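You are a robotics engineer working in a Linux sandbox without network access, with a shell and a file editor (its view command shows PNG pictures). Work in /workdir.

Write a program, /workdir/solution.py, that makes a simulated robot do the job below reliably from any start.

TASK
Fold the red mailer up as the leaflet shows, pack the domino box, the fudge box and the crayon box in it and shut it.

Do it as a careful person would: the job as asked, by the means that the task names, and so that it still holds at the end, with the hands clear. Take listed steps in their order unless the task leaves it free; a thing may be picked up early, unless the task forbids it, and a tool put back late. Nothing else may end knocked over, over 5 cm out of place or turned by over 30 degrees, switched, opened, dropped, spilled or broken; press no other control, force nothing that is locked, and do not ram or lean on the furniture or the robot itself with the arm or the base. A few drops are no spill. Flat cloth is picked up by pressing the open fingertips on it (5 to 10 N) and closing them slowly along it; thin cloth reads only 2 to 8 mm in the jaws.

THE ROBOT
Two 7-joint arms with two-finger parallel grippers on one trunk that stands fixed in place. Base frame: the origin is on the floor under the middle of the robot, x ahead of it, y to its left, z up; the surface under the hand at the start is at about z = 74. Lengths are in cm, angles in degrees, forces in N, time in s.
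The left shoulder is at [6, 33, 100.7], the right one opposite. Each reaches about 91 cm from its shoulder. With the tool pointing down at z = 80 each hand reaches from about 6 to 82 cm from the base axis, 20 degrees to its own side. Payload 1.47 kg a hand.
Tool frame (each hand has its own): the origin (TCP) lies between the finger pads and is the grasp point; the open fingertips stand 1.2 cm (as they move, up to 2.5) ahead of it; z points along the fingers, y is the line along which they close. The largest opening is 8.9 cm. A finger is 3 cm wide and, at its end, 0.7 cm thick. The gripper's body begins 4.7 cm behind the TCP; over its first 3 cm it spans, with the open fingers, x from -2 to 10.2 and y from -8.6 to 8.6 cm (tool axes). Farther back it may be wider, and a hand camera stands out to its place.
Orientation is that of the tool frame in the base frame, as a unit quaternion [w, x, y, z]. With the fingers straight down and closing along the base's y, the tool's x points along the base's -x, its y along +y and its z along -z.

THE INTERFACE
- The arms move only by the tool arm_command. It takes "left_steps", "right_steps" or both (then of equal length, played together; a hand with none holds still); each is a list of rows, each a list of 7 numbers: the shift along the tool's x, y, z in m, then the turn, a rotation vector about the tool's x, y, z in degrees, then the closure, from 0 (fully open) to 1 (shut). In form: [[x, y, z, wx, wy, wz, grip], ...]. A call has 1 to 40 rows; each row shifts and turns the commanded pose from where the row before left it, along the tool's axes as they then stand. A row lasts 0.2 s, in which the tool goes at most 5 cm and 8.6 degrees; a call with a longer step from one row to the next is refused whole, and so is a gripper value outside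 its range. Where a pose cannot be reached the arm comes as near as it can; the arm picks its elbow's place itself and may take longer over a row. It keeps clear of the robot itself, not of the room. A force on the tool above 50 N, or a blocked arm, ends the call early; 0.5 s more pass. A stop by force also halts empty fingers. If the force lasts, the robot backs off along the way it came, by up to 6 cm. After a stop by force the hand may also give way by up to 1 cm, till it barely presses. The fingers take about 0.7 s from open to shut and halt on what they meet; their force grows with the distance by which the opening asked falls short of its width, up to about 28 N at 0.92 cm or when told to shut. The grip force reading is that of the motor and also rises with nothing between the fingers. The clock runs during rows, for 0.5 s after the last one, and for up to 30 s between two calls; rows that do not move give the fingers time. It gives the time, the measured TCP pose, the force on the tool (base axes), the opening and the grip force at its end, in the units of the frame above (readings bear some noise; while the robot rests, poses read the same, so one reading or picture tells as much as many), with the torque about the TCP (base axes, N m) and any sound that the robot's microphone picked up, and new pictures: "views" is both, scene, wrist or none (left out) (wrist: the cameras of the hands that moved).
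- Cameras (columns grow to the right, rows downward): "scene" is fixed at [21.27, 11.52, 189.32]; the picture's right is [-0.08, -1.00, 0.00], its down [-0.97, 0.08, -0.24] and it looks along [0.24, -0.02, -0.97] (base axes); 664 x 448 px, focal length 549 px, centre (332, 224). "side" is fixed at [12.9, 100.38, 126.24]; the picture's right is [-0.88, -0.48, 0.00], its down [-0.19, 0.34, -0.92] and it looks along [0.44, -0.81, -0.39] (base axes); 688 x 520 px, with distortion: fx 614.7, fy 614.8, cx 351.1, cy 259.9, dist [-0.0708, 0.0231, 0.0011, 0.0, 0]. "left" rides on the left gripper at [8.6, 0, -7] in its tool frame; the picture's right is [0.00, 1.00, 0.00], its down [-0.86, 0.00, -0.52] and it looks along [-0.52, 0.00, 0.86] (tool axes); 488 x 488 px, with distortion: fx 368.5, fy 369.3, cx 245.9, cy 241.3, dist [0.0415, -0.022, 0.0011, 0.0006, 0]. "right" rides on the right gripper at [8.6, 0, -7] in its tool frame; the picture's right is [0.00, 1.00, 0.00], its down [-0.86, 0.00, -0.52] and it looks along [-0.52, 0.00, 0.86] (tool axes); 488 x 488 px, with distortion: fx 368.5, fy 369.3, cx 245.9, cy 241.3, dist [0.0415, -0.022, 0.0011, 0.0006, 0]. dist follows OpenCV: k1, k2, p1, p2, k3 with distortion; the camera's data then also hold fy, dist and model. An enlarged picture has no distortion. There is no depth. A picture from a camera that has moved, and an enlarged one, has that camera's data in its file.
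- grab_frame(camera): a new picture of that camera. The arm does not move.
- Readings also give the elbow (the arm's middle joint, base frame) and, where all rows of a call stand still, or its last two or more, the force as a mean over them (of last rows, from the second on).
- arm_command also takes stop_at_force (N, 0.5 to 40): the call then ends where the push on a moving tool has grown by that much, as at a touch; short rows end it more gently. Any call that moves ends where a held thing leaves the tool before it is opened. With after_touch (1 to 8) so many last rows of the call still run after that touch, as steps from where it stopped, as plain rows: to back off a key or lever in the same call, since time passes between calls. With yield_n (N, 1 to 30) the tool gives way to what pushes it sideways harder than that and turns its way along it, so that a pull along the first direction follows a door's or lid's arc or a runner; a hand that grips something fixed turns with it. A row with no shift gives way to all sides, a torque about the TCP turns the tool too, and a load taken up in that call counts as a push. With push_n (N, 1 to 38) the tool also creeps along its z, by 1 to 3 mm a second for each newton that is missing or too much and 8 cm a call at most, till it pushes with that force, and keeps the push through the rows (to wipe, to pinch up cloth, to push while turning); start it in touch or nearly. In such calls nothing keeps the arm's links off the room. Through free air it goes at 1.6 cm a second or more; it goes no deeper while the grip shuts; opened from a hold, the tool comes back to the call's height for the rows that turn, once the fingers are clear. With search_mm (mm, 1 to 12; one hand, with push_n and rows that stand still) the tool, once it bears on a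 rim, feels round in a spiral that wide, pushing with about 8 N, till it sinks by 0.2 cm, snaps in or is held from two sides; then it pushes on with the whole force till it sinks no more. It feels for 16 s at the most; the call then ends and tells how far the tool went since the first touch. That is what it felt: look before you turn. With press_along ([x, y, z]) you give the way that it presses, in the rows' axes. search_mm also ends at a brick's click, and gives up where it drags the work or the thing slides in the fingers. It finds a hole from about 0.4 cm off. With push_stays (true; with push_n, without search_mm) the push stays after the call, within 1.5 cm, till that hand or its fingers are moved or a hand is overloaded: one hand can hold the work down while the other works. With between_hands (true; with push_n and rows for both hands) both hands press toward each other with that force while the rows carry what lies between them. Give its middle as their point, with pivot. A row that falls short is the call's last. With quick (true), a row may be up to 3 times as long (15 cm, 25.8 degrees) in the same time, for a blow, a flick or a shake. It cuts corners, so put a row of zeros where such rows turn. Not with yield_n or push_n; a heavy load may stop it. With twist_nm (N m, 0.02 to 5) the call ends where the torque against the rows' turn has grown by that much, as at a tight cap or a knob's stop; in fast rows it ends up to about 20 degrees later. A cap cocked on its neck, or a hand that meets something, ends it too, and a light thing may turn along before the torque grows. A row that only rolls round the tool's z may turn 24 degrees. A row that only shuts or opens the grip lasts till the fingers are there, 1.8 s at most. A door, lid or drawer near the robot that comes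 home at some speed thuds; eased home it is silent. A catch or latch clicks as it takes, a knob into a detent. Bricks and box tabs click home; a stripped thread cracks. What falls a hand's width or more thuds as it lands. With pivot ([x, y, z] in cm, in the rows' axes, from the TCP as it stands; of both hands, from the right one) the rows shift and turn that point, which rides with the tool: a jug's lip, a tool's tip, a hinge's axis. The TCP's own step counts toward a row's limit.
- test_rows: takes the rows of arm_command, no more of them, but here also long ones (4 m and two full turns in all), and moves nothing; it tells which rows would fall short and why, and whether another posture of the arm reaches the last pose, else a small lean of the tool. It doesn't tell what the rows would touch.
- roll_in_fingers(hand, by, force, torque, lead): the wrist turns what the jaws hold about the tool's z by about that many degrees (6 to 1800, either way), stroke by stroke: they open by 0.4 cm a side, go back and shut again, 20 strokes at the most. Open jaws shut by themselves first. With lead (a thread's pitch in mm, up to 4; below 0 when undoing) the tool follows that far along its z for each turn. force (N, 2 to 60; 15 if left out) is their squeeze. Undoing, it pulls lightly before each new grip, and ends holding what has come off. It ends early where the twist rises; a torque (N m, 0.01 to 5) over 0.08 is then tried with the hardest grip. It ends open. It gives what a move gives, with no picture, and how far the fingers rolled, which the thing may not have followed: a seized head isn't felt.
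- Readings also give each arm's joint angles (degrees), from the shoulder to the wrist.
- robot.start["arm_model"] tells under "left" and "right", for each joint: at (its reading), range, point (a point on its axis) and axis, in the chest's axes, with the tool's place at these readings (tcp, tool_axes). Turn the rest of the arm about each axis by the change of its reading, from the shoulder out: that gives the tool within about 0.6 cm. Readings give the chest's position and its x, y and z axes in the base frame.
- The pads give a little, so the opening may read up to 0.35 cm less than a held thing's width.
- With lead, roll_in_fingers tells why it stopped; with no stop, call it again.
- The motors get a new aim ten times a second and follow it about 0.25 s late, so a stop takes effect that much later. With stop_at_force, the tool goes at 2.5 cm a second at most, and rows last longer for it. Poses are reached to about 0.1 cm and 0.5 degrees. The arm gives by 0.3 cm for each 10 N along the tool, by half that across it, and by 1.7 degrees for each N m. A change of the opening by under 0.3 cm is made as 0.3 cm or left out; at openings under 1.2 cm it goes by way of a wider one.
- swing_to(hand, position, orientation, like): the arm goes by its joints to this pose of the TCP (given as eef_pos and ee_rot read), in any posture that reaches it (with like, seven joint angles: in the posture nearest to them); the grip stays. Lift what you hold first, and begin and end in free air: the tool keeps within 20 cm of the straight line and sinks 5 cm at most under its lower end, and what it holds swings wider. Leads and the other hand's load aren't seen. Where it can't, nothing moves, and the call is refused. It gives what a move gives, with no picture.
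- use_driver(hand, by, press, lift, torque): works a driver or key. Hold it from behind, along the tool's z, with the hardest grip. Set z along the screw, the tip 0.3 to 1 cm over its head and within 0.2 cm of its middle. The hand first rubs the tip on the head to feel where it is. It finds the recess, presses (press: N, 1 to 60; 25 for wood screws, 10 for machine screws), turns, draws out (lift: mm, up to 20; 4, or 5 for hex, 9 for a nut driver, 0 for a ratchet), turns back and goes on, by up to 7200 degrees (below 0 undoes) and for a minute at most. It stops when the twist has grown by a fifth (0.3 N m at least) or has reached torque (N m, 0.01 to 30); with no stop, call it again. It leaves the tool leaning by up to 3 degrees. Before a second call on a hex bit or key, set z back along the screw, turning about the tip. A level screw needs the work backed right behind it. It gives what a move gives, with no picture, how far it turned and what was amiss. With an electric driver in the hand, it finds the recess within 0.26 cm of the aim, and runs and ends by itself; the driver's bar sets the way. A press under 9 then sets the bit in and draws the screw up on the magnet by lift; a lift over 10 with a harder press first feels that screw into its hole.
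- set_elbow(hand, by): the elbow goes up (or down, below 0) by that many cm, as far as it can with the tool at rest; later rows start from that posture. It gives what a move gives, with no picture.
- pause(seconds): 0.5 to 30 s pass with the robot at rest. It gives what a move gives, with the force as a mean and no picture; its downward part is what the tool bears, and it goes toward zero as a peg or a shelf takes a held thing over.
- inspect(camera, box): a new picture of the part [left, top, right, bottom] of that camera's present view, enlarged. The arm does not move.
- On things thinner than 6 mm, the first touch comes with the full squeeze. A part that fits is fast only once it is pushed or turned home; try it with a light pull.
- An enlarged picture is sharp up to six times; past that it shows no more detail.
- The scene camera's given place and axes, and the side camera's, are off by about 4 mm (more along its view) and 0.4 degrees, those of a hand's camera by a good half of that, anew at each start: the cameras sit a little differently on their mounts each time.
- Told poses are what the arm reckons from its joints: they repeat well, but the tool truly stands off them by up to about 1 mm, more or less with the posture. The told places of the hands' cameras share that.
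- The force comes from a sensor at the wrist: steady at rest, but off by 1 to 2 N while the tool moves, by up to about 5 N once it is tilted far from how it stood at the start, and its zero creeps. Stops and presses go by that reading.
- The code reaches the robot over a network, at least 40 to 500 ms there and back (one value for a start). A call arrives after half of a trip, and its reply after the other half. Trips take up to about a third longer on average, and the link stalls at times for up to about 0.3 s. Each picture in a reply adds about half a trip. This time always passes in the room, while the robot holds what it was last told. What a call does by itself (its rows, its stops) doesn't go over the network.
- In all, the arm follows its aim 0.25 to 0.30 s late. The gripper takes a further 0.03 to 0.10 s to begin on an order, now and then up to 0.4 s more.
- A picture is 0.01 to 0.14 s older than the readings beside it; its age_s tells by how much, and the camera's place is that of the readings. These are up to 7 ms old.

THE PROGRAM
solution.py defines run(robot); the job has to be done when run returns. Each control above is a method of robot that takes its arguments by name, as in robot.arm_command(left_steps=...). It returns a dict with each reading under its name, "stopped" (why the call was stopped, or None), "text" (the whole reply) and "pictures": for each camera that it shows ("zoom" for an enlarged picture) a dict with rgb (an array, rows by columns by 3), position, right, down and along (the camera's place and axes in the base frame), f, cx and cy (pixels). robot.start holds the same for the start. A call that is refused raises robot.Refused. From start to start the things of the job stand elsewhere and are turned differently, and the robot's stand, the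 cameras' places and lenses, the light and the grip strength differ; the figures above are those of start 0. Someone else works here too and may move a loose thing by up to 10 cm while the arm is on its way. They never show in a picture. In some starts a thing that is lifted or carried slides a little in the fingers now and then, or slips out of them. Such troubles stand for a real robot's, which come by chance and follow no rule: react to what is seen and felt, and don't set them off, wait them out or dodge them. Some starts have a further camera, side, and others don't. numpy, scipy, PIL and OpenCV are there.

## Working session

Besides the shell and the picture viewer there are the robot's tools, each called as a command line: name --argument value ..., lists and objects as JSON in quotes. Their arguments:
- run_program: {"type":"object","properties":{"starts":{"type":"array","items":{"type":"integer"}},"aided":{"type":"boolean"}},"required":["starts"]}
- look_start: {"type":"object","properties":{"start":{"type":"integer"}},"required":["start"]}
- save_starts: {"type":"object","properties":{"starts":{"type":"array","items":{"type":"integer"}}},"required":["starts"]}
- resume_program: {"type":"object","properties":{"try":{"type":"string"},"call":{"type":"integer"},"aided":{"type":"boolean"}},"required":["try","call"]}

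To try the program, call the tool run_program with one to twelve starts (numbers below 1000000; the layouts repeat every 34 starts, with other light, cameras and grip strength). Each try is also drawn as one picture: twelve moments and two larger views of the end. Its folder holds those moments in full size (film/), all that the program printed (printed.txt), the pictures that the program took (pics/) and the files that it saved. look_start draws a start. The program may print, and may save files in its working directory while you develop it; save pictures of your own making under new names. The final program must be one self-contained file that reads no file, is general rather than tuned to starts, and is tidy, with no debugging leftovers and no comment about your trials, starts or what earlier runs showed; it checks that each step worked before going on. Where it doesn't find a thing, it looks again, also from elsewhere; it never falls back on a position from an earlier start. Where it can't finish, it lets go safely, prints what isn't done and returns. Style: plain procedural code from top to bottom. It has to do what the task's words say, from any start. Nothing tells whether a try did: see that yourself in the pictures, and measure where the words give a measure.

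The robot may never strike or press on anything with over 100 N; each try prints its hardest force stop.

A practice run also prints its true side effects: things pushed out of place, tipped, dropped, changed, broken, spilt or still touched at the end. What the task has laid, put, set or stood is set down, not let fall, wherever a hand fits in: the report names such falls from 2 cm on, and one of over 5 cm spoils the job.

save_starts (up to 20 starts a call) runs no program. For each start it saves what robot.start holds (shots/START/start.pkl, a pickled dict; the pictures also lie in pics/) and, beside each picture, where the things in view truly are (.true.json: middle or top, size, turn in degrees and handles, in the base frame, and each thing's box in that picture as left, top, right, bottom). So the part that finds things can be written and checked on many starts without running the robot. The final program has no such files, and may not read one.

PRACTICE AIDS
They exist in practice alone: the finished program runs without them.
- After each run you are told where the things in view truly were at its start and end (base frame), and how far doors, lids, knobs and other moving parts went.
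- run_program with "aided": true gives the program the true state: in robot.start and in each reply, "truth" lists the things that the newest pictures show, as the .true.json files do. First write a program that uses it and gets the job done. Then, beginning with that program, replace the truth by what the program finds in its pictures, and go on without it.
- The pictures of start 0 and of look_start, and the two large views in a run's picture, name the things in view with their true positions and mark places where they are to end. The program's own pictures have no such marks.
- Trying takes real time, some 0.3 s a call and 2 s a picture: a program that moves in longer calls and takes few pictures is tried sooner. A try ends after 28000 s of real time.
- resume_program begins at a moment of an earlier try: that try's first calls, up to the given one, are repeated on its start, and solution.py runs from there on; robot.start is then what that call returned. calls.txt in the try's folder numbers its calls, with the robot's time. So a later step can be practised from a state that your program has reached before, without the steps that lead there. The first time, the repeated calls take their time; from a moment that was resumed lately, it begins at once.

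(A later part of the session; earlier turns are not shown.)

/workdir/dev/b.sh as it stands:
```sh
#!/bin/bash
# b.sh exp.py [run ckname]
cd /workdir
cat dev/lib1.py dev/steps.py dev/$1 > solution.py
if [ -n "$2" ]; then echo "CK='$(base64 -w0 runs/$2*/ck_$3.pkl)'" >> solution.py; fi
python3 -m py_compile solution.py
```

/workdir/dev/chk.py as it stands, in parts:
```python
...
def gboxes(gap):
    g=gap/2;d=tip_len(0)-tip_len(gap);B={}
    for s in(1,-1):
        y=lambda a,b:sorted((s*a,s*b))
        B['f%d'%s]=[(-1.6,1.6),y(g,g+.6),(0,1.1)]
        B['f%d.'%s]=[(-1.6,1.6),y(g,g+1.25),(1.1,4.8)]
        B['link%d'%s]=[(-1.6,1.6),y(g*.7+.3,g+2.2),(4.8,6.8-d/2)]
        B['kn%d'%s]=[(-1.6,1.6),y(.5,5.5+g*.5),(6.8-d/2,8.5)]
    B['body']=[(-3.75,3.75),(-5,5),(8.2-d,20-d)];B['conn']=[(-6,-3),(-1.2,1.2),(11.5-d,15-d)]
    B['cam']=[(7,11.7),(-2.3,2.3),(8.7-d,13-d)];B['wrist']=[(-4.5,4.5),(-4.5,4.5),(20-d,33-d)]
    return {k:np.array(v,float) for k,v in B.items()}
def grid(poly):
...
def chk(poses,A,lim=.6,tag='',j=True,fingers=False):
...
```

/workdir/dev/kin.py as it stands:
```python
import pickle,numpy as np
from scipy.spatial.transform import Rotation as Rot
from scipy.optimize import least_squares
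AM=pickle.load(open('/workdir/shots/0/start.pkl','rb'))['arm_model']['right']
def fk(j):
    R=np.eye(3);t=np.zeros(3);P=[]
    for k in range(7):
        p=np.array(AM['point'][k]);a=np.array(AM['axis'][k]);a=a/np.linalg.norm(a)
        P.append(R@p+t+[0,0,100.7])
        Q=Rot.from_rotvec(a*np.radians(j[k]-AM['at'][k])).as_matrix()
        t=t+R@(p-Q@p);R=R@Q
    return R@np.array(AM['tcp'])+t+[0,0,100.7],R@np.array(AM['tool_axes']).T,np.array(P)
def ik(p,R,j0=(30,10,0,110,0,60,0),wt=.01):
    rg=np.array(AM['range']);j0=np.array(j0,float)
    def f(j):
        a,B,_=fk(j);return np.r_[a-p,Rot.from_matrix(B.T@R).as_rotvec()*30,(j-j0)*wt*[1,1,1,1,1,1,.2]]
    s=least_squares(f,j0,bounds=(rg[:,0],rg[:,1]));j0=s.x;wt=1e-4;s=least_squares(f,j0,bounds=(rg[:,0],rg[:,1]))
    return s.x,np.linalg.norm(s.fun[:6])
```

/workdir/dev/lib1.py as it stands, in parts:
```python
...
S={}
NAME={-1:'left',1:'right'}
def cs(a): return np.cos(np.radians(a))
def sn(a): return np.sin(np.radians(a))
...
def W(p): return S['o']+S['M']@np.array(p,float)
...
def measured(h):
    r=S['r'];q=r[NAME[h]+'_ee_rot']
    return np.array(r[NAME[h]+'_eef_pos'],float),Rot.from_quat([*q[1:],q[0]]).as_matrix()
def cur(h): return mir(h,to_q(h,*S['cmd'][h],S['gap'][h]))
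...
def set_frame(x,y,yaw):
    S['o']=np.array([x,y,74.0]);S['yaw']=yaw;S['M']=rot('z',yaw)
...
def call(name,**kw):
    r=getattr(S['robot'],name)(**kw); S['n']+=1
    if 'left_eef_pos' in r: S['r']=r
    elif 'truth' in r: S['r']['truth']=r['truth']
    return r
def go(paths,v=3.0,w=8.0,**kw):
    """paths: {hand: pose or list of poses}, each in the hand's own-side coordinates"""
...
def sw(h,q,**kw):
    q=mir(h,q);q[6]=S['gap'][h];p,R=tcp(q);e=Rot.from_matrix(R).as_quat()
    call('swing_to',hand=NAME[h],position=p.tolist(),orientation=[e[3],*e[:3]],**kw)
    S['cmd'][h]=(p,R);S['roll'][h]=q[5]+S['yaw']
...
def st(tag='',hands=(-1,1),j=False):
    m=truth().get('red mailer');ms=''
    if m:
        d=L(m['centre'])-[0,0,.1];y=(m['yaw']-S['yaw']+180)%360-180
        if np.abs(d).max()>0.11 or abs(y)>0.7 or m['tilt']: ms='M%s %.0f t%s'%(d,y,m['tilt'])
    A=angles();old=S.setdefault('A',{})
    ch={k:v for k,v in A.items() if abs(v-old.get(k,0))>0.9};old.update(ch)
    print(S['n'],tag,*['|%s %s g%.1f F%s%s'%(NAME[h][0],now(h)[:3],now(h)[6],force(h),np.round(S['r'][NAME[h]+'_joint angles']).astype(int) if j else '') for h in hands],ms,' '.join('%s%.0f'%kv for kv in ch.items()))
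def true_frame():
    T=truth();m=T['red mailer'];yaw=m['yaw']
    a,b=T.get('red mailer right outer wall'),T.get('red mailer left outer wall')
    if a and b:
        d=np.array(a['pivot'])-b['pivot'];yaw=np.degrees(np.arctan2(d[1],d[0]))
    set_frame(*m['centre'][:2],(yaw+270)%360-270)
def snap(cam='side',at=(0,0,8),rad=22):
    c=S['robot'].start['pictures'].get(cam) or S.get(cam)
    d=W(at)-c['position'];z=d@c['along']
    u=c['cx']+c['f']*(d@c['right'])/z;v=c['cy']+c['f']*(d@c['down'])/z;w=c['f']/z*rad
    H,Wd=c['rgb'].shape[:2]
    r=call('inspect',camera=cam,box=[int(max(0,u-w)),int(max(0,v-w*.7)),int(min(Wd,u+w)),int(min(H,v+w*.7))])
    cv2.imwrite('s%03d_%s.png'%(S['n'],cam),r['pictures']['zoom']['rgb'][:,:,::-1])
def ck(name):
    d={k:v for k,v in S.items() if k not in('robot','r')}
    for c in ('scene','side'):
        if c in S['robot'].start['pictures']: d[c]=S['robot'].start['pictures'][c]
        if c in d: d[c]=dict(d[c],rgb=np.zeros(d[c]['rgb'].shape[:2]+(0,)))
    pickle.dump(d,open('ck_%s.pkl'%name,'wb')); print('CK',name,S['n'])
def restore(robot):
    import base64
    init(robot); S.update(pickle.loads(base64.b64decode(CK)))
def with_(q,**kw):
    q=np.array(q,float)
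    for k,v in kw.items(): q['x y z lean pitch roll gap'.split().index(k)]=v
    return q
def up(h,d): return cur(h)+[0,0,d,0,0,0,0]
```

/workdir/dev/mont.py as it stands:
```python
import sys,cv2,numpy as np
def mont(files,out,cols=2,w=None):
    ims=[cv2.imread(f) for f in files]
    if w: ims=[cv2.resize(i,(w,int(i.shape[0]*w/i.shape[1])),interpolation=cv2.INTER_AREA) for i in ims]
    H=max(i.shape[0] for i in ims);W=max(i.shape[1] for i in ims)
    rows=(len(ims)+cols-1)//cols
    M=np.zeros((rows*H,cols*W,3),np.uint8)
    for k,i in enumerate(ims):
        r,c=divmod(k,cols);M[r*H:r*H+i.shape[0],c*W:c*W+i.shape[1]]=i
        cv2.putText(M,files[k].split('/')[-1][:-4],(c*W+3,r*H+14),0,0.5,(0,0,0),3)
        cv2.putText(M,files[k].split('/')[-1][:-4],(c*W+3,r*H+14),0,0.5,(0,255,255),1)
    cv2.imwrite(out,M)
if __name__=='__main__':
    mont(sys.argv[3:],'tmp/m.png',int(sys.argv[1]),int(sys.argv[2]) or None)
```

resume_program --try "020_start30" --call 73 --aided true

```text
start 30: the program ran to its end; ended at 181 s after 26 calls; force stops 0; side effects: mailer front is still touched; picture: runs/021_start30/film.png
truly, at the start (base frame, cm): red mailer middle [50.0, 9.2, 74.1], turned -76.0 degrees; domino box middle [45.7, -30.0, 74.8], turned 128.0 degrees; red mailer inside top [50.4, 9.3, 74.3], turned -76.0 degrees; fudge box middle [57.9, 43.7, 74.8], turned -127.0 degrees; crayon box middle [69.4, -9.2, 74.8], turned 143.0 degrees; red mailer left wall top middle [46.1, 24.7, 74.1], turned to 0.0 degrees (shut 90.0, open 0.0); red mailer left inner wall middle [45.2, 28.5, 74.1], turned to 0.0 degrees (shut 90.0, open 0.0); red mailer left outer wall middle [47.1, 20.9, 74.1], turned to -0.0 degrees (shut 90.0, open 0.0); red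 mailer left back ear middle [55.9, 21.3, 74.1], turned to 0.0 degrees (shut 90.0, open 0.0); red mailer left front ear middle [39.1, 17.1, 74.1], turned to -0.0 degrees (shut 90.0, open 0.0); red mailer right inner wall middle [54.9, -10.0, 74.1], turned to 0.0 degrees (shut 90.0, open 0.0); red mailer right wall top middle [53.9, -6.3, 74.1], turned to 0.0 degrees (shut 90.0, open 0.0); red mailer right front ear middle [44.2, -2.8, 74.1], turned to -0.0 degrees (shut 90.0, open 0.0); red mailer right outer wall middle [53.0, -2.4, 74.1], turned to -0.0 degrees (shut 90.0, open 0.0); red mailer left lid wing middle [64.4, 23.1, 74.1], turned to 0.0 degrees (shut 90.0, open 0.0); red mailer back wall middle [58.6, 11.4, 74.1], turned to -0.0 degrees (shut 90.0, open 0.0)
truly, at the end (base frame, cm): red mailer middle [45.1, 6.0, 74.4], turned -90.0 degrees; domino box middle [45.7, -30.0, 74.8], turned 128.0 degrees; red mailer inside top [45.5, 6.0, 74.5], turned -90.0 degrees; fudge box middle [57.9, 43.7, 74.8], turned -127.0 degrees; crayon box middle [75.5, 0.0, 74.8], turned 131.0 degrees; red mailer front wall middle [39.9, 6.1, 78.2], turned to 87.6 degrees (shut 90.0, open 0.0); red mailer left wall top middle [45.4, 14.0, 81.8], turned to 70.5 degrees (shut 90.0, open 0.0); red mailer right front ear middle [39.8, -4.2, 78.1], turned to -0.5 degrees (shut 90.0, open 0.0); red mailer left inner wall middle [45.3, 13.7, 78.3], turned to 108.6 degrees (shut 90.0, open 0.0); red mailer left outer wall middle [45.3, 14.4, 78.0], turned to 89.9 degrees (shut 90.0, open 0.0); red mailer left back ear middle [50.5, 14.0, 78.3], turned to 89.4 degrees (shut 90.0, open 0.0); red mailer left front ear middle [42.3, 14.1, 78.1], turned to 89.5 degrees (shut 90.0, open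 0.0); red mailer right outer wall middle [45.0, -6.0, 74.4], turned to 0.3 degrees (shut 90.0, open 0.0); red mailer left lid wing middle [57.4, 15.8, 84.1], turned to 1.3 degrees (shut 90.0, open 0.0); red mailer back wall middle [52.4, 6.0, 77.1], turned to 56.5 degrees (shut 90.0, open 0.0); red mailer lid middle [57.4, 5.9, 84.1], turned to 0.2 degrees (shut 90.0, open 0.0)
truly, parts that move: red mailer left wall top turns from 90 (shut) to 0 (open) degrees: 0 at the start, 0 to 80.9 on the way, 70.5 at the end; red mailer left inner wall turns from 90 (shut) to 0 (open) degrees: 0 at the start, -0.1 to 109.7 on the way, 108.6 at the end; red mailer left outer wall turns from 90 (shut) to 0 (open) degrees: -0 at the start, -0 to 90.4 on the way, 89.9 at the end; red mailer left back ear turns from 90 (shut) to 0 (open) degrees: 0 at the start, 0 to 153.3 on the way, 89.4 at the end; red mailer left front ear turns from 90 (shut) to 0 (open) degrees: -0 at the start, -0.6 to 172 on the way, 89.5 at the end; red mailer right inner wall turns from 90 (shut) to 0 (open) degrees: 0 at the start, 0 to 0.1 on the way, 0.1 at the end; red mailer right wall top turns from 90 (shut) to 0 (open) degrees: 0 at the start, 0 to 0.1 on the way, 0.1 at the end; red mailer right front ear turns from 90 (shut) to 0 (open) degrees: -0 at the start, -0.6 to -0 on the way, -0.5 at the end
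78 regrip |l [38.   0.  15.9] g4.3 F[-0.2  0.1  0.1][  57  -24  -67  133  -26   60 -175] |r [ 2.2 -5.2  5.1] g0.3 F[ 0.7 -0.1 -0.4][  23   14   14  137   91   31 -136] M[-0.2 -0.   0.3] -1 t3 F87
79 10 |r [ 1.1 -5.2  7.2] g0.3 F[ 0.4 -0.5 -0.5] M[-0.4 -0.   1.9] -1 t11 F86 B57 lO9
80 30 |r [-1.8 -5.1 10. ] g0.3 F[0.4 0.3 0.6] M[-1.6  0.1  4.8] -1 t30 F90 lO24
81 50 |r [-5.5 -5.2 11.6] g0.3 F[ 0.3 -0.5  0.8] M[-3.6 -0.   6.8] -1 t50 lO47
82 0 |r [ 2.3 -5.2  5. ] g0.3 F[ 0.4 -0.3  0.1] M[-0.2 -0.   0.3] 0 t2 F88 B56 lO18
83 pre |l [28.   1.2  0.4] g4.3 F[-0.1  0.   0.4][ 110  -28 -115  139  -45   37 -149] M[-0.2 -0.   0.3] 0 t2 
84 30 |l [25.   1.2  5.1] g4.6 F[2.1 0.5 0.7] M[-0.1 -0.   0.3] 0 t2 lO29 lT4 lI4
85 60 |l [19.5  1.2 10.5] g4.6 F[ 0.9 -0.1  0.4] M[-0.2 -0.   0.3] 0 t3 lO53 lT9 lI8
86 90 |l [12.   1.2 12.6] g4.6 F[ 0.5 -0.1  0.4] M[-0.2 -0.   0.3] -1 t3 lbe87 lO86 lT6 lI6
87 30 |l [ 9.2  1.2 11.6] g4.8 F[1.7 0.1 0.2] M[-0.1 -0.   0.3] -1 t3 lbe90 lO90 lT22 lI13
88 60 |l [7.5 1.2 9.8] g5.2 F[ 1.1 -0.4  1.7] M[-0.2 -0.   0.3] -1 t3 L0 lT52
89 90 |l [6.9 1.3 7.5] g5.5 F[ 0.5 -0.9  2.7] M[-0.2 -0.   0.3] -1 t2 lT76 lI22
90 (3.6, 6, 5.2) |l [6.9 1.2 5.9] g5.2 F[0.1 0.3 2.6] M[-0.2 -0.   0.3] -1 t2 lT77 lI43
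91 (4, 4, 4.5) |l [6.9 1.2 3.9] g4.5 F[-0.7 -0.4  1.3] M[-0.2 -0.   0.3] -1 t2 lI64
92 (4.5, 2.5, 3.8) |l [7.1 1.2 2.4] g3.8 F[-0.6 -0.2  0.9] M[-0.2 -0.   0.3] 0 t2 lbe89 lO89 lT80 lI74
CK g 92
93 2.5 |l [7.3 1.3 2.2] g2.6 F[ 1.3 -0.4  2.5] M[-0.1 -0.   0.2] -1 t2 lbe90 lI82
94 1.6 |l [7.8 1.2 2.2] g1.8 F[1.2 0.2 0.7] M[-0.2 -0.   0.3] -1 t2 lT77 lI94
95 1.1 |l [8.  1.3 2.2] g1.4 F[0.7 0.1 0.2] M[-0.2 -0.   0.3] -1 t2 lT70 lI106
96 0.8 |l [8.2 1.3 2.2] g1.0 F[1.  0.2 2. ] M[-0.2 -0.   0.3] -1 t2 lO90 lI110
98 out |l [ 8.1  1.3 11.1] g2.8 F[ 0.4 -0.1  0.1] |r [ 2.2 -5.2  5. ] g0.3 F[-0.1 -0.3 -0.2] M[-0.2 -0.   0.3] 0 t2 lI109
CK h 98
```

```bash
cd /workdir && cat >> dev/lib1.py <<'EOF'
def pic(h):
    r=call('grab_frame',camera=NAME[h]);cv2.imwrite('s%03d_%s.png'%(S['n'],NAME[h]),r['pictures'][NAME[h]]['rgb'][:,:,::-1])
EOF
cat > dev/e4.py <<'EOF'
def run(robot):
    restore(robot);print(robot.start['text'][-300:],list(robot.start))
    go({1:up(1,-.45)},v=.2);st('down');true_frame();pic(1)
    go({-1:[8,0,10,0,0,180,0]})
    for z in(8,7.7,7.5,7.3):
        go({-1:[8,0,z,0,0,180,0]},v=.3);st(z,[-1])
    go({-1:up(-1,5)});st('up');pic(1);snap();ck('i')
EOF
dev/b.sh e4.py 021 h
```

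```text
(no output)
```

resume_program --try "021_start30" --call 98 --aided true

```text
start 30: the program ran to its end; ended at 190 s after 10 calls; force stops 0; side effects: mailer front is still touched; picture: runs/022_start30/film.png
truly, at the start (base frame, cm): red mailer middle [50.0, 9.2, 74.1], turned -76.0 degrees; domino box middle [45.7, -30.0, 74.8], turned 128.0 degrees; red mailer inside top [50.4, 9.3, 74.3], turned -76.0 degrees; fudge box middle [57.9, 43.7, 74.8], turned -127.0 degrees; crayon box middle [69.4, -9.2, 74.8], turned 143.0 degrees; red mailer left wall top middle [46.1, 24.7, 74.1], turned to 0.0 degrees (shut 90.0, open 0.0); red mailer left inner wall middle [45.2, 28.5, 74.1], turned to 0.0 degrees (shut 90.0, open 0.0); red mailer left outer wall middle [47.1, 20.9, 74.1], turned to -0.0 degrees (shut 90.0, open 0.0); red mailer left back ear middle [55.9, 21.3, 74.1], turned to 0.0 degrees (shut 90.0, open 0.0); red mailer left front ear middle [39.1, 17.1, 74.1], turned to -0.0 degrees (shut 90.0, open 0.0); red mailer right inner wall middle [54.9, -10.0, 74.1], turned to 0.0 degrees (shut 90.0, open 0.0); red mailer right wall top middle [53.9, -6.3, 74.1], turned to 0.0 degrees (shut 90.0, open 0.0); red mailer right front ear middle [44.2, -2.8, 74.1], turned to -0.0 degrees (shut 90.0, open 0.0); red mailer right outer wall middle [53.0, -2.4, 74.1], turned to -0.0 degrees (shut 90.0, open 0.0); red mailer left lid wing middle [64.4, 23.1, 74.1], turned to 0.0 degrees (shut 90.0, open 0.0); red mailer back wall middle [58.6, 11.4, 74.1], turned to -0.0 degrees (shut 90.0, open 0.0)
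truly, at the end (base frame, cm): red mailer middle [45.1, 6.0, 74.1], turned -90.0 degrees; domino box middle [45.7, -30.0, 74.8], turned 128.0 degrees; red mailer inside top [45.5, 6.0, 74.3], turned -90.0 degrees; fudge box middle [57.9, 43.7, 74.8], turned -127.0 degrees; crayon box middle [75.5, 0.0, 74.8], turned 131.0 degrees; red mailer front wall middle [39.9, 6.1, 77.8], turned to 89.9 degrees (shut 90.0, open 0.0); red mailer right front ear middle [39.8, -4.2, 77.7], turned to -0.5 degrees (shut 90.0, open 0.0); red mailer left inner wall middle [45.2, 15.7, 81.9], turned to 61.6 degrees (shut 90.0, open 0.0); red mailer left wall top middle [45.2, 19.0, 80.1], turned to 43.3 degrees (shut 90.0, open 0.0); red mailer right outer wall middle [45.0, -6.0, 74.2], turned to 0.3 degrees (shut 90.0, open 0.0); red mailer left front ear middle [42.3, 14.1, 77.7], turned to 88.5 degrees (shut 90.0, open 0.0); red mailer left back ear middle [50.4, 14.4, 78.3], turned to 79.3 degrees (shut 90.0, open 0.0); red mailer left outer wall middle [45.2, 16.7, 77.0], turned to 50.5 degrees (shut 90.0, open 0.0); red mailer left lid wing middle [57.0, 15.8, 84.4], turned to 1.3 degrees (shut 90.0, open 0.0); red mailer back wall middle [52.3, 6.0, 77.2], turned to 56.5 degrees (shut 90.0, open 0.0); red mailer right back ear middle [52.1, -4.3, 77.1], turned to 0.1 degrees (shut 90.0, open 0.0)
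truly, parts that move: red mailer left wall top turns from 90 (shut) to 0 (open) degrees: 0 at the start, 0 to 80.9 on the way, 43.3 at the end; red mailer left inner wall turns from 90 (shut) to 0 (open) degrees: 0 at the start, -0.1 to 109.7 on the way, 61.6 at the end; red mailer left outer wall turns from 90 (shut) to 0 (open) degrees: -0 at the start, -0 to 90.4 on the way, 50.5 at the end; red mailer left back ear turns from 90 (shut) to 0 (open) degrees: 0 at the start, 0 to 90.1 on the way, 79.3 at the end; red mailer left front ear turns from 90 (shut) to 0 (open) degrees: -0 at the start, -0 to 90.1 on the way, 88.5 at the end; red mailer right inner wall turns from 90 (shut) to 0 (open) degrees: 0 at the start, 0 to 0.1 on the way, 0.1 at the end; red mailer right wall top turns from 90 (shut) to 0 (open) degrees: 0 at the start, 0 to 0.1 on the way, 0.1 at the end; red mailer right front ear turns from 90 (shut) to 0 (open) degrees: -0 at the start, -0.6 to -0 on the way, -0.5 at the end
0.29
right_grasp_force: 21.7
right_joint angles: [18.8, 14.2, 18.6, 136.9, 90.2, 30.5, -135.9]
right_elbow: [16.8, -27.6, 127.89]
left joints allow a turn about the tool's z of: [60.0, -320.0]
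chest position: [-0.02, 0.01, 100.7]
chest axes: [[1.0, 0.0, 0.0001], [0.0, 1.0, 0.0], [-0.0001, 0.0, 1.0]] ['stopped', 'text', 't', 'left_eef_pos', 'left_ee_rot', 'left_wrist_force', 'left_moment', 'left_finger_gap', 'left_grasp_force', 'left_joint angles', 'left_elbow', 'right_eef_pos', 'right_ee_rot', 'right_wrist_force', 'right_moment', 'right_finger_gap', 'right_grasp_force', 'right_joint angles', 'right_elbow', "left joints allow a turn about the tool's z of", 'chest position', 'chest axes', 'truth', 'pictures', 'arm_model']
99 down |l [ 8.1  1.3 11.1] g2.8 F[ 0.2 -0.1  0.1] |r [ 2.2 -5.2  4.6] g0.3 F[ 0.2 -0.7  0.6] M[-0.2 -0.  -0. ] 0 t0 F90 lfe88 lbe79 lO51 lT45 lI62
102 8 |l [8.  0.1 7.9] g0.0 F[-0.3 -0.9  3.3]  lbe80 lO50 lT48 lI67
103 7.7 |l [7.9 0.1 7.9] g0.0 F[-0.6 -3.3  8.2]  lbe82 lO51 lT47 lI68
104 7.5 |l [7.9 0.1 7.8] g0.0 F[-0.2 -4.9 13.4]  lT46 lI70
105 7.3 |l [7.8 0.1 7.8] g0.0 F[-1.  -6.3 18. ]  lbe84 lO52 lT43 lI72
106 up |l [ 8.   0.  12.1] g0.0 F[-0.2 -0.2 -0.1] |r [ 2.4 -5.2  4.5] g0.3 F[ 0.1 -0.2  0.2]  lbe79 lO50 lI62
CK i 108
```

```bash
cd /workdir && cat >> dev/lib1.py <<'EOF'
def zoom(h,at,rad):
    p,R=measured(h);d=(W(at)-p)@R-[8.6,0,-7];z=d@[-.52,0,.86];u=246+368*d[1]/z;v=241+368*(d@[-.86,0,-.52])/z;w=368*rad/z
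    r=call('inspect',camera=NAME[h],box=[int(np.clip(c,0,488)) for c in(u-w,v-w,u+w,v+w)])
    cv2.imwrite('s%03d_%s.png'%(S['n'],NAME[h]),r['pictures']['zoom']['rgb'][:,:,::-1])
EOF
cat > dev/e4.py <<'EOF'
def run(robot):
    restore(robot);h=-1
    go({1:up(1,-.8),-1:up(-1,-.2)},v=.2);st('down');true_frame()
    C=lambda x,z,g:[x+.6+g/2,1.2,z,0,0,180,g]
    for g in(2.5,1.4,.9,.6):
        go({h:C(8.5-max(g,1)/2-g/2-.6,2.6,g)},v=.2);st(g,[h])
    pic(1);zoom(1,(-7.5,0,1),2.5)
    for k in range(4):
        go({h:up(h,-.3)},v=.1);st(k,[h]);print(S['r']['left_grasp_force'])
    zoom(1,(-7.5,0,1),2.5)
    go({h:with_(cur(h),gap=2.8)},v=.2);go({h:up(h,9)});st('out');ck('i')
EOF
dev/b.sh e4.py 021 g
```

```text
(no output)
```

resume_program --try "021_start30" --call 92 --aided true

```text
start 30: the program ran to its end; ended at 188 s after 14 calls; force stops 0; side effects: mailer front is still touched; picture: runs/023_start30/film.png
truly, at the start (base frame, cm): red mailer middle [50.0, 9.2, 74.1], turned -76.0 degrees; domino box middle [45.7, -30.0, 74.8], turned 128.0 degrees; red mailer inside top [50.4, 9.3, 74.3], turned -76.0 degrees; fudge box middle [57.9, 43.7, 74.8], turned -127.0 degrees; crayon box middle [69.4, -9.2, 74.8], turned 143.0 degrees; red mailer left wall top middle [46.1, 24.7, 74.1], turned to 0.0 degrees (shut 90.0, open 0.0); red mailer left inner wall middle [45.2, 28.5, 74.1], turned to 0.0 degrees (shut 90.0, open 0.0); red mailer left outer wall middle [47.1, 20.9, 74.1], turned to -0.0 degrees (shut 90.0, open 0.0); red mailer left back ear middle [55.9, 21.3, 74.1], turned to 0.0 degrees (shut 90.0, open 0.0); red mailer left front ear middle [39.1, 17.1, 74.1], turned to -0.0 degrees (shut 90.0, open 0.0); red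 mailer right inner wall middle [54.9, -10.0, 74.1], turned to 0.0 degrees (shut 90.0, open 0.0); red mailer right wall top middle [53.9, -6.3, 74.1], turned to 0.0 degrees (shut 90.0, open 0.0); red mailer right front ear middle [44.2, -2.8, 74.1], turned to -0.0 degrees (shut 90.0, open 0.0); red mailer right outer wall middle [53.0, -2.4, 74.1], turned to -0.0 degrees (shut 90.0, open 0.0); red mailer left lid wing middle [64.4, 23.1, 74.1], turned to 0.0 degrees (shut 90.0, open 0.0); red mailer back wall middle [58.6, 11.4, 74.1], turned to -0.0 degrees (shut 90.0, open 0.0)
truly, at the end (base frame, cm): red mailer middle [45.2, 6.2, 74.1], turned -90.0 degrees; domino box middle [45.7, -30.0, 74.8], turned 128.0 degrees; red mailer inside top [45.6, 6.2, 74.3], turned -90.0 degrees; fudge box middle [57.9, 43.7, 74.8], turned -127.0 degrees; crayon box middle [75.5, 0.0, 74.8], turned 131.0 degrees; red mailer front wall middle [40.0, 6.2, 77.8], turned to 89.8 degrees (shut 90.0, open 0.0); red mailer left wall top middle [45.2, 14.2, 81.5], turned to 74.7 degrees (shut 90.0, open 0.0); red mailer right front ear middle [40.0, -4.1, 77.6], turned to -0.5 degrees (shut 90.0, open 0.0); red mailer left inner wall middle [45.2, 13.8, 78.1], turned to 104.6 degrees (shut 90.0, open 0.0); red mailer left outer wall middle [45.2, 14.5, 77.8], turned to 89.8 degrees (shut 90.0, open 0.0); red mailer left back ear middle [50.4, 14.2, 78.3], turned to 89.4 degrees (shut 90.0, open 0.0); red mailer left front ear middle [42.4, 14.2, 77.7], turned to 89.5 degrees (shut 90.0, open 0.0); red mailer left lid wing middle [57.0, 16.0, 84.4], turned to 1.3 degrees (shut 90.0, open 0.0); red mailer right outer wall middle [45.1, -5.8, 74.2], turned to 0.3 degrees (shut 90.0,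 open 0.0); red mailer back wall middle [52.4, 6.1, 77.2], turned to 56.6 degrees (shut 90.0, open 0.0); red mailer lid middle [57.1, 6.1, 84.4], turned to 0.2 degrees (shut 90.0, open 0.0)
truly, parts that move: red mailer left wall top turns from 90 (shut) to 0 (open) degrees: 0 at the start, 0 to 80.2 on the way, 74.7 at the end; red mailer left inner wall turns from 90 (shut) to 0 (open) degrees: 0 at the start, -0.1 to 109.9 on the way, 104.6 at the end; red mailer left outer wall turns from 90 (shut) to 0 (open) degrees: -0 at the start, -0 to 90.4 on the way, 89.8 at the end; red mailer left back ear turns from 90 (shut) to 0 (open) degrees: 0 at the start, 0 to 90.1 on the way, 89.4 at the end; red mailer left front ear turns from 90 (shut) to 0 (open) degrees: -0 at the start, -0 to 90.1 on the way, 89.5 at the end; red mailer right inner wall turns from 90 (shut) to 0 (open) degrees: 0 at the start, 0 to 0.1 on the way, 0.1 at the end; red mailer right wall top turns from 90 (shut) to 0 (open) degrees: 0 at the start, 0 to 0.1 on the way, 0.1 at the end; red mailer right front ear turns from 90 (shut) to 0 (open) degrees: -0 at the start, -0.6 to -0 on the way, -0.5 at the end
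93 down |l [7.1 1.2 2.2] g3.8 F[-1.1  0.1  0.2] |r [ 2.2 -5.1  4.5] g0.3 F[ 2.1 -3.   9. ] M[-0.3 -0.  -0. ] 0 t0 F90 lI73
94 2.5 |l [7.3 1.2 2.5] g2.6 F[-1.7  0.4 -0.4]  lI83
95 1.4 |l [7.7 1.2 2.5] g1.7 F[-3.3 -0.6  0.1]  lT75 lI97
96 0.9 |l [8.  1.2 2.5] g1.0 F[-1.8 -1.4  0.6]  lO90 lT69 lI110
97 0.6 |l [8.1 1.2 2.5] g0.9 F[ 0.1 -0.1  0. ]  lT70
100 0 |l [8.1 1.2 2.5] g0.9 F[ 2.  -2.9  7.8]  
12.0
101 1 |l [8.1 1.2 2.5] g0.9 F[ 3.7 -5.4 15.1]  lbe90 lT72 lI108
11.8
102 2 |l [8.1 1.3 2.3] g0.9 F[ 4.5 -4.5 16.8]  lT74 lI106
12.8
103 3 |l [8.  1.4 1.9] g0.9 F[ 4.4 -3.9 17. ]  lT75 lI105
12.9
106 out |l [ 8.2  1.3 10.2] g2.8 F[ 0.6  0.2 -0.3] |r [ 2.4 -5.1  4.5] g0.3 F[-0.8 -0.6  6.1]  
CK i 106
```

```bash
cd /workdir && python3 dev/mont.py 3 400 runs/023_start30/s*_right.png
```

```text
(no output)
```

View /workdir/tmp/m.png

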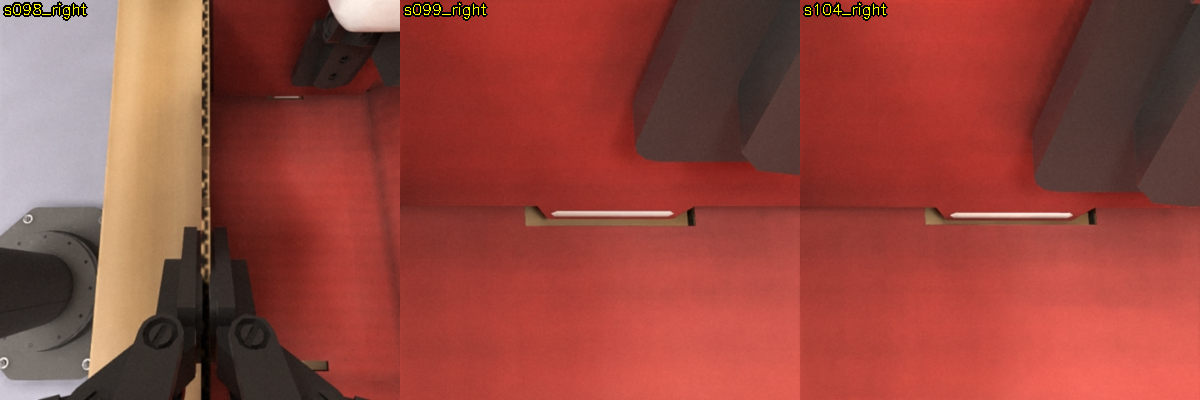

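```bash
cd /workdir && cat > dev/e4.py <<'EOF'
def run(robot):
    restore(robot);true_frame()
    go({-1:[7.7,0,10,0,0,180,0]})
    for z in(8,7.7,7.5,7.3,7.1,6.9):
        go({-1:[7.7,0,z,0,0,180,0]},v=.2);st(z,[-1])
    go({-1:up(-1,5)});st('up');zoom(1,(-7.5,0,1),2.5);snap();ck('j')
EOF
dev/b.sh e4.py 023 i
```

```text
(no output)
```

resume_program --try "023_start30" --call 106 --aided true

```text
start 30: the program ran to its end; ended at 197 s after 10 calls; force stops 0; side effects: mailer front is still touched; picture: runs/024_start30/film.png
truly, at the start (base frame, cm): red mailer middle [50.0, 9.2, 74.1], turned -76.0 degrees; domino box middle [45.7, -30.0, 74.8], turned 128.0 degrees; red mailer inside top [50.4, 9.3, 74.3], turned -76.0 degrees; fudge box middle [57.9, 43.7, 74.8], turned -127.0 degrees; crayon box middle [69.4, -9.2, 74.8], turned 143.0 degrees; red mailer left wall top middle [46.1, 24.7, 74.1], turned to 0.0 degrees (shut 90.0, open 0.0); red mailer left inner wall middle [45.2, 28.5, 74.1], turned to 0.0 degrees (shut 90.0, open 0.0); red mailer left outer wall middle [47.1, 20.9, 74.1], turned to -0.0 degrees (shut 90.0, open 0.0); red mailer left back ear middle [55.9, 21.3, 74.1], turned to 0.0 degrees (shut 90.0, open 0.0); red mailer left front ear middle [39.1, 17.1, 74.1], turned to -0.0 degrees (shut 90.0, open 0.0); red mailer right inner wall middle [54.9, -10.0, 74.1], turned to 0.0 degrees (shut 90.0, open 0.0); red mailer right wall top middle [53.9, -6.3, 74.1], turned to 0.0 degrees (shut 90.0, open 0.0); red mailer right front ear middle [44.2, -2.8, 74.1], turned to -0.0 degrees (shut 90.0, open 0.0); red mailer right outer wall middle [53.0, -2.4, 74.1], turned to -0.0 degrees (shut 90.0, open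 0.0); red mailer left lid wing middle [64.4, 23.1, 74.1], turned to 0.0 degrees (shut 90.0, open 0.0); red mailer back wall middle [58.6, 11.4, 74.1], turned to -0.0 degrees (shut 90.0, open 0.0)
truly, at the end (base frame, cm): red mailer middle [45.2, 6.2, 74.1], turned -90.0 degrees; domino box middle [45.7, -30.0, 74.8], turned 128.0 degrees; red mailer inside top [45.6, 6.2, 74.3], turned -90.0 degrees; fudge box middle [57.9, 43.7, 74.8], turned -127.0 degrees; crayon box middle [75.5, 0.0, 74.8], turned 131.0 degrees; red mailer front wall middle [40.0, 6.2, 77.8], turned to 89.8 degrees (shut 90.0, open 0.0); red mailer right front ear middle [40.0, -4.1, 77.7], turned to -0.5 degrees (shut 90.0, open 0.0); red mailer left wall top middle [45.3, 14.2, 81.5], turned to 78.9 degrees (shut 90.0, open 0.0); red mailer left inner wall middle [45.3, 13.8, 78.0], turned to 100.4 degrees (shut 90.0, open 0.0); red mailer left outer wall middle [45.3, 14.5, 77.8], turned to 89.7 degrees (shut 90.0, open 0.0); red mailer left front ear middle [42.4, 14.2, 77.7], turned to 89.5 degrees (shut 90.0, open 0.0); red mailer left back ear middle [50.4, 14.2, 78.3], turned to 89.3 degrees (shut 90.0, open 0.0); red mailer right outer wall middle [45.1, -5.8, 74.2], turned to 0.3 degrees (shut 90.0, open 0.0); red mailer left lid wing middle [57.0, 16.0, 84.4], turned to 1.3 degrees (shut 90.0, open 0.0); red mailer back wall middle [52.4, 6.1, 77.2], turned to 57.0 degrees (shut 90.0, open 0.0); red mailer right back ear middle [52.2, -4.2, 77.1], turned to 0.0 degrees (shut 90.0, open 0.0)
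truly, parts that move: red mailer left wall top turns from 90 (shut) to 0 (open) degrees: 0 at the start, 0 to 80.2 on the way, 78.9 at the end; red mailer left inner wall turns from 90 (shut) to 0 (open) degrees: 0 at the start, 0 to 109.9 on the way, 100.4 at the end; red mailer left outer wall turns from 90 (shut) to 0 (open) degrees: -0 at the start, -0 to 90.3 on the way, 89.7 at the end; red mailer left back ear turns from 90 (shut) to 0 (open) degrees: 0 at the start, 0 to 89.3 on the way, 89.3 at the end; red mailer left front ear turns from 90 (shut) to 0 (open) degrees: -0 at the start, -0 to 90.1 on the way, 89.5 at the end; red mailer right inner wall turns from 90 (shut) to 0 (open) degrees: 0 at the start, 0 to 0 on the way, 0 at the end; red mailer right wall top turns from 90 (shut) to 0 (open) degrees: 0 at the start, 0 to 0.1 on the way, 0.1 at the end; red mailer right front ear turns from 90 (shut) to 0 (open) degrees: -0 at the start, -0.5 to -0 on the way, -0.5 at the end
108 8 |l [ 7.8 -0.   7.9] g0.0 F[-0.1 -0.2 -0.2]  
109 7.7 |l [7.7 0.  7.7] g0.0 F[ 0.1 -1.7  4.4]  
110 7.5 |l [7.7 0.  7.7] g0.0 F[ 0.7 -2.7  7.8]  B57 lT76 lI103
111 7.3 |l [7.7 0.  7.6] g0.0 F[ 1.6 -4.8 13. ]  lT78 lI101
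   >> 112 ['heard: click']
112 7.1 |l [7.6 0.  7.6] g0.0 F[ 2.7 -7.  18.5]  lT80 lI100
113 6.9 |l [7.6 0.  7.6] g0.0 F[ 2.3 -8.  21.3]  
114 up |l [ 7.7  0.  11.7] g0.0 F[-0.1 -0.1 -0.2] |r [ 2.5 -5.2  4.6] g0.3 F[-0.5 -0.6  7.5]  
CK j 116
```

```bash
cd /workdir && cat > dev/e4.py <<'EOF'
def run(robot):
    restore(robot);true_frame()
    go({-1:[[20,0,16,0,0,180,0]]});sw(-1,[22,12,14,50,0,0,0])
    def P(b,s=5.5): return [5,5.15+s*cs(b)+1.75*sn(b)+1.6*max(0,cs(b)),.15+s*sn(b)-1.75*cs(b),70,0,0,0]
    go({-1:[with_(P(45),x=16,z=4.5),with_(P(45),z=4.5)]});st('pre',[-1],j=1)
    for y in(10,9,8.3,7.7,7.2,6.8):
        go({-1:with_(cur(-1),y=y)},v=.3);st(y,[-1])
    go({-1:with_(cur(-1),y=13)},v=.3);st('rel',[-1])
    ck('k')
    go({1:with_(cur(1),gap=6)},v=.2);st('open');snap()
EOF
dev/b.sh e4.py 024 j
```

```text
(no output)
```

resume_program --try "024_start30" --call 116 --aided true

```text
start 30: the program ran to its end; ended at 217 s after 12 calls; force stops 0; side effects: none; picture: runs/025_start30/film.png
truly, at the start (base frame, cm): red mailer middle [50.0, 9.2, 74.1], turned -76.0 degrees; domino box middle [45.7, -30.0, 74.8], turned 128.0 degrees; red mailer inside top [50.4, 9.3, 74.3], turned -76.0 degrees; fudge box middle [57.9, 43.7, 74.8], turned -127.0 degrees; crayon box middle [69.4, -9.2, 74.8], turned 143.0 degrees; red mailer left wall top middle [46.1, 24.7, 74.1], turned to 0.0 degrees (shut 90.0, open 0.0); red mailer left inner wall middle [45.2, 28.5, 74.1], turned to 0.0 degrees (shut 90.0, open 0.0); red mailer left outer wall middle [47.1, 20.9, 74.1], turned to -0.0 degrees (shut 90.0, open 0.0); red mailer left back ear middle [55.9, 21.3, 74.1], turned to 0.0 degrees (shut 90.0, open 0.0); red mailer left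 front ear middle [39.1, 17.1, 74.1], turned to -0.0 degrees (shut 90.0, open 0.0); red mailer right inner wall middle [54.9, -10.0, 74.1], turned to 0.0 degrees (shut 90.0, open 0.0); red mailer right wall top middle [53.9, -6.3, 74.1], turned to 0.0 degrees (shut 90.0, open 0.0); red mailer right front ear middle [44.2, -2.8, 74.1], turned to -0.0 degrees (shut 90.0, open 0.0); red mailer right outer wall middle [53.0, -2.4, 74.1], turned to -0.0 degrees (shut 90.0, open 0.0); red mailer left lid wing middle [64.4, 23.1, 74.1], turned to 0.0 degrees (shut 90.0, open 0.0); red mailer back wall middle [58.6, 11.4, 74.1], turned to -0.0 degrees (shut 90.0, open 0.0)
truly, at the end (base frame, cm): red mailer middle [45.9, 5.2, 74.1], turned -102.0 degrees; domino box middle [45.7, -30.0, 74.8], turned 128.0 degrees; red mailer inside top [46.3, 5.1, 74.3], turned -102.0 degrees; fudge box middle [57.9, 43.7, 74.8], turned -127.0 degrees; crayon box middle [75.5, 0.0, 74.8], turned 131.0 degrees; red mailer front wall middle [40.9, 6.2, 77.8], turned to 90.2 degrees (shut 90.0, open 0.0); red mailer left lid wing middle [57.8, 12.5, 85.3], turned to -27.0 degrees (shut 90.0, open 0.0); red mailer right front ear middle [38.8, -3.9, 77.7], turned to -0.5 degrees (shut 90.0, open 0.0); red mailer left back ear middle [51.5, 12.2, 78.2], turned to 89.9 degrees (shut 90.0, open 0.0); red mailer left outer wall middle [47.6, 13.3, 77.8], turned to 89.7 degrees (shut 90.0, open 0.0); red mailer right outer wall middle [43.5, -6.6, 74.2], turned to 0.1 degrees (shut 90.0, open 0.0); red mailer left inner wall middle [47.4, 12.6, 78.0], turned to 102.0 degrees (shut 90.0, open 0.0); red mailer left wall top middle [47.5, 13.0, 81.5], turned to 77.3 degrees (shut 90.0, open 0.0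); red mailer back wall middle [52.1, 3.9, 77.6], turned to 71.1 degrees (shut 90.0, open 0.0); red mailer lid middle [54.8, 3.3, 85.8], turned to 0.6 degrees (shut 90.0, open 0.0); red mailer left front ear middle [44.7, 13.6, 77.6], turned to 89.5 degrees (shut 90.0, open 0.0)
truly, parts that move: red mailer left wall top turns from 90 (shut) to 0 (open) degrees: 0 at the start, 0 to 79.6 on the way, 77.3 at the end; red mailer left inner wall turns from 90 (shut) to 0 (open) degrees: 0 at the start, 0 to 104.6 on the way, 102 at the end; red mailer left outer wall turns from 90 (shut) to 0 (open) degrees: -0 at the start, -0 to 90.3 on the way, 89.7 at the end; red mailer left back ear turns from 90 (shut) to 0 (open) degrees: 0 at the start, 0 to 89.9 on the way, 89.9 at the end; red mailer left front ear turns from 90 (shut) to 0 (open) degrees: -0 at the start, -0 to 90.1 on the way, 89.5 at the end; red mailer right inner wall turns from 90 (shut) to 0 (open) degrees: 0 at the start, 0 to 0 on the way, 0 at the end; red mailer right wall top turns from 90 (shut) to 0 (open) degrees: 0 at the start, 0 to 0.1 on the way, 0.1 at the end; red mailer right front ear turns from 90 (shut) to 0 (open) degrees: -0 at the start, -0.5 to -0 on the way, -0.5 at the end
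119 pre |l [ 6.1 12.   5. ] g0.0 F[13.9  3.   8.1][ -9  41   7 109  74  71 -58] M[ 1.5  0.5 -0. ] -9 t0 F91 L1 lW15
120 10 |l [ 6.1 10.8  4.7] g0.0 F[12.3  7.6  1.6] M[1.2 0.3 0.1] -5 t0 L-1 lT79 lI101 lW3
121 9 |l [6.2 9.8 5. ] g0.0 F[15.3  5.2  8.1] M[ 1.1  0.1 -0. ] -4 t0 B67 L-6 lW-5
122 8.3 |l [6.1 9.3 4.9] g0.0 F[13.2  8.7  5.2] M[ 1.1  0.1 -0. ] -4 t0 B71 L-5 lW-10
123 7.7 |l [6.4 8.9 5. ] g0.0 F[16.  11.5  4.5] M[ 1.1 -0.1 -0. ] -3 t0 
124 7.2 |l [6.5 8.6 5. ] g0.0 F[17.  13.8  3.8] M[ 1.  -0.2  0.1] -2 t0 lW-11
125 6.8 |l [6.7 8.4 5. ] g0.0 F[18.2 16.   4.8] M[ 1.  -0.3  0.1] -2 t0 B72
126 rel |l [ 5.1 13.1  4.5] g0.0 F[ 2.3 -2.1 -0.5] M[0.5 0.2 0.1] -2 t0 L1 lT77 lI102 lW-60
CK k 126
127 open |l [ 5.  13.1  4.5] g0.0 F[ 1.2 -1.5 -0.1] |r [ 2.6 -5.3  4.2] g6.0 F[ 0.4 -0.1 -0.2] M[ 1.   0.7 -0. ] -12 t0 lW-27
```

```bash
cd /workdir
python3 - <<'EOF'
import cv2,json,pickle,numpy as np
o=[]
for s in range(34):
    d=pickle.load(open(f'/workdir/shots/{s}/start.pkl','rb'))
    c=d['pictures'].get('side')
    if not c: continue
    for h in('left','right'):
        p=np.array(d[h+'_eef_pos'])+[-3,0,7]-c['position'];z=p@c['along'];u=c['cx']+c['f']*(p@c['right'])/z;v=c['cy']+c['f']*(p@c['down'])/z;w=c['f']*13/z
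        if min(u,v)>w and u+w<c['rgb'].shape[1] and v+w<c['rgb'].shape[0]:
            o.append((z*(1+2*abs(p[0])/np.linalg.norm(p)),cv2.resize(c['rgb'][int(v-w):int(v+w),int(u-w):int(u+w),::-1],(330,330),interpolation=cv2.INTER_CUBIC)))
o.sort(key=lambda a:a[0]);cv2.imwrite('/workdir/tmp/m.png',np.hstack([a[1] for a in o[:3]]))
EOF
```

```text
(no output)
```

View /workdir/tmp/m.png

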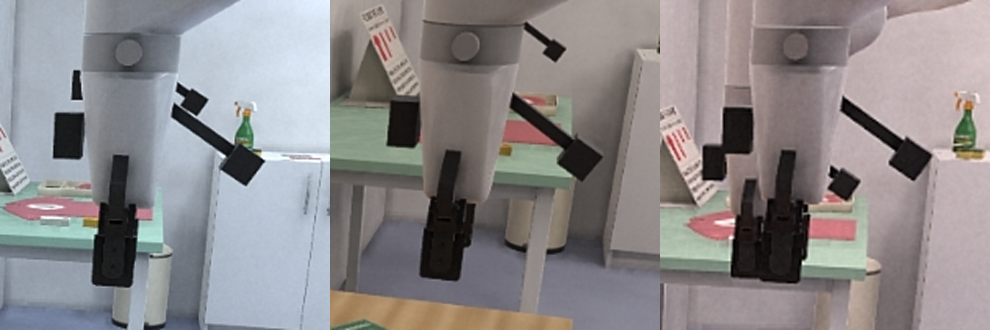

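```bash
cd /workdir && python3 - <<'EOF'
s=open('dev/chk.py').read()
a=s.index("    B['body']");b=s.index("    return {k:np.array")
s=s[:a]+'''    B['body']=[(-2.7,2.7),(-4.5,4.5),(7.8-d,12-d)];B['body2']=[(-3.75,3.75),(-5,5),(12-d,20-d)];B['conn']=[(-6,-3),(-1.8,1.8),(11.3-d,15-d)]
    B['cam']=[(8,11.7),(-1.5,1.5),(9.2-d,12.7-d)];B['strut']=[(3.5,8),(-.8,.8),(12-d,15.6-d)];B['wrist']=[(-4.5,4.5),(-6.5,6.5),(18-d,33-d)]
'''+s[b:]
s=s.replace("[(-1.6,1.6),y(.5,5.5+g*.5)","[(-1.3,1.3),y(.9,5.5+g*.6)").replace("y(g*.7+.3,g+2.2)","y(g*.7+.65,g+2.2)")
open('dev/chk.py','w').write(s)
EOF
cat > tmp/c1.py <<'EOF'
exec(open('/workdir/dev/chk.py').read())
H=[2.2,-5.3,4.6,45,-2,90,0.3]
A=dict(F=88,lfe=90,lbe=90)
for xc in (45,52):
  for yc in (0,6):
    set_frame(xc,yc,-90)
    chk({1:H,-1:[8,2.2,3,0,-40,180,4]},dict(A,B=58),tag='start')
set_frame(48,0,-90)
E=[8,.2,1.6,0,-12,180,.3]
chk({1:H,-1:E},dict(A,B=92),tag='end')
A['B']=88
for lean,roll,p in((50,0,0),(50,0,-15),(55,90,0),(55,90,-20)):
  for e,q in [(0,[11.8,7.5,2.5]),(30,[11.8,4.5,2.5]),(90,[9.3,2,2.5]),(130,[6.5,1.8,2.5]),(170,[5,3.1,2.5])]:
    chk({-1:E,1:q+[lean,p*min(1,e/60),roll,0]},dict(A,rfe=89,rbe=e),tag=(lean,roll,p,e),j=0)
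EOF
python3 tmp/c1.py
```

```text
start r.link-1-F 0.6; l.body-F 0.1; l.body-lfe -0.1; r.cam-l.wrist 1.9; r j[  24    9    5  144   90   36 -143] e0.0; l j[  28   13    8  140 -107   24  -44] e0.0
start r.link-1-F 0.6; l.body-F 0.1; l.body-lfe -0.1; r.cam-l.wrist 1.9; r j[  28   14   10  137   95   31 -140] e0.0; l j[ 35  18   7 133 -96  28 -49] e0.0
start r.link-1-F 0.6; l.body-F 0.1; l.body-lfe -0.1; r.cam-l.wrist 1.9; r j[  15   18   10  132   80   37 -137] e0.0; l j[  24   21    5  129 -106   21  -51] e0.0
start r.link-1-F 0.6; l.body-F 0.1; l.body-lfe -0.1; r.cam-l.wrist 1.9; r j[  17   22   16  126   82   31 -133] e0.0; l j[ 34  25   3 123 -95  23 -57] e0.0
end r.link-1-F 0.6; r.cam-l.wrist 1.9; r j[  21   13    6  139   86   37 -140] e0.0; l j[  32   17   -1  134  -18   20 -132] e0.0
(50, 0, 0, 0) 
(50, 0, 0, 30) r.kn-1-rW 0.3
(50, 0, 0, 90) 
(50, 0, 0, 130) r.body2-rW -0.1
(50, 0, 0, 170) r.link-1-B 0.5; r.link-1-L 0.6; r.link-1-rbe 0.4; r.body2-rW -1.4
(50, 0, -15, 0) 
(50, 0, -15, 30) 
(50, 0, -15, 90) 
(50, 0, -15, 130) 
(50, 0, -15, 170) r.strut-rW 0.1
(55, 90, 0, 0) 
(55, 90, 0, 30) 
(55, 90, 0, 90) 
(55, 90, 0, 130) r.body-rW 0.0
(55, 90, 0, 170) r.link1-B -0.1; r.link1-rbe 0.0; r.body-rW -0.8
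(55, 90, -20, 0) 
(55, 90, -20, 30) 
(55, 90, -20, 90) 
(55, 90, -20, 130) r.kn1-rW 0.2
(55, 90, -20, 170) r.link-1-rfe 0.1; r.kn1-rW -0.4
```

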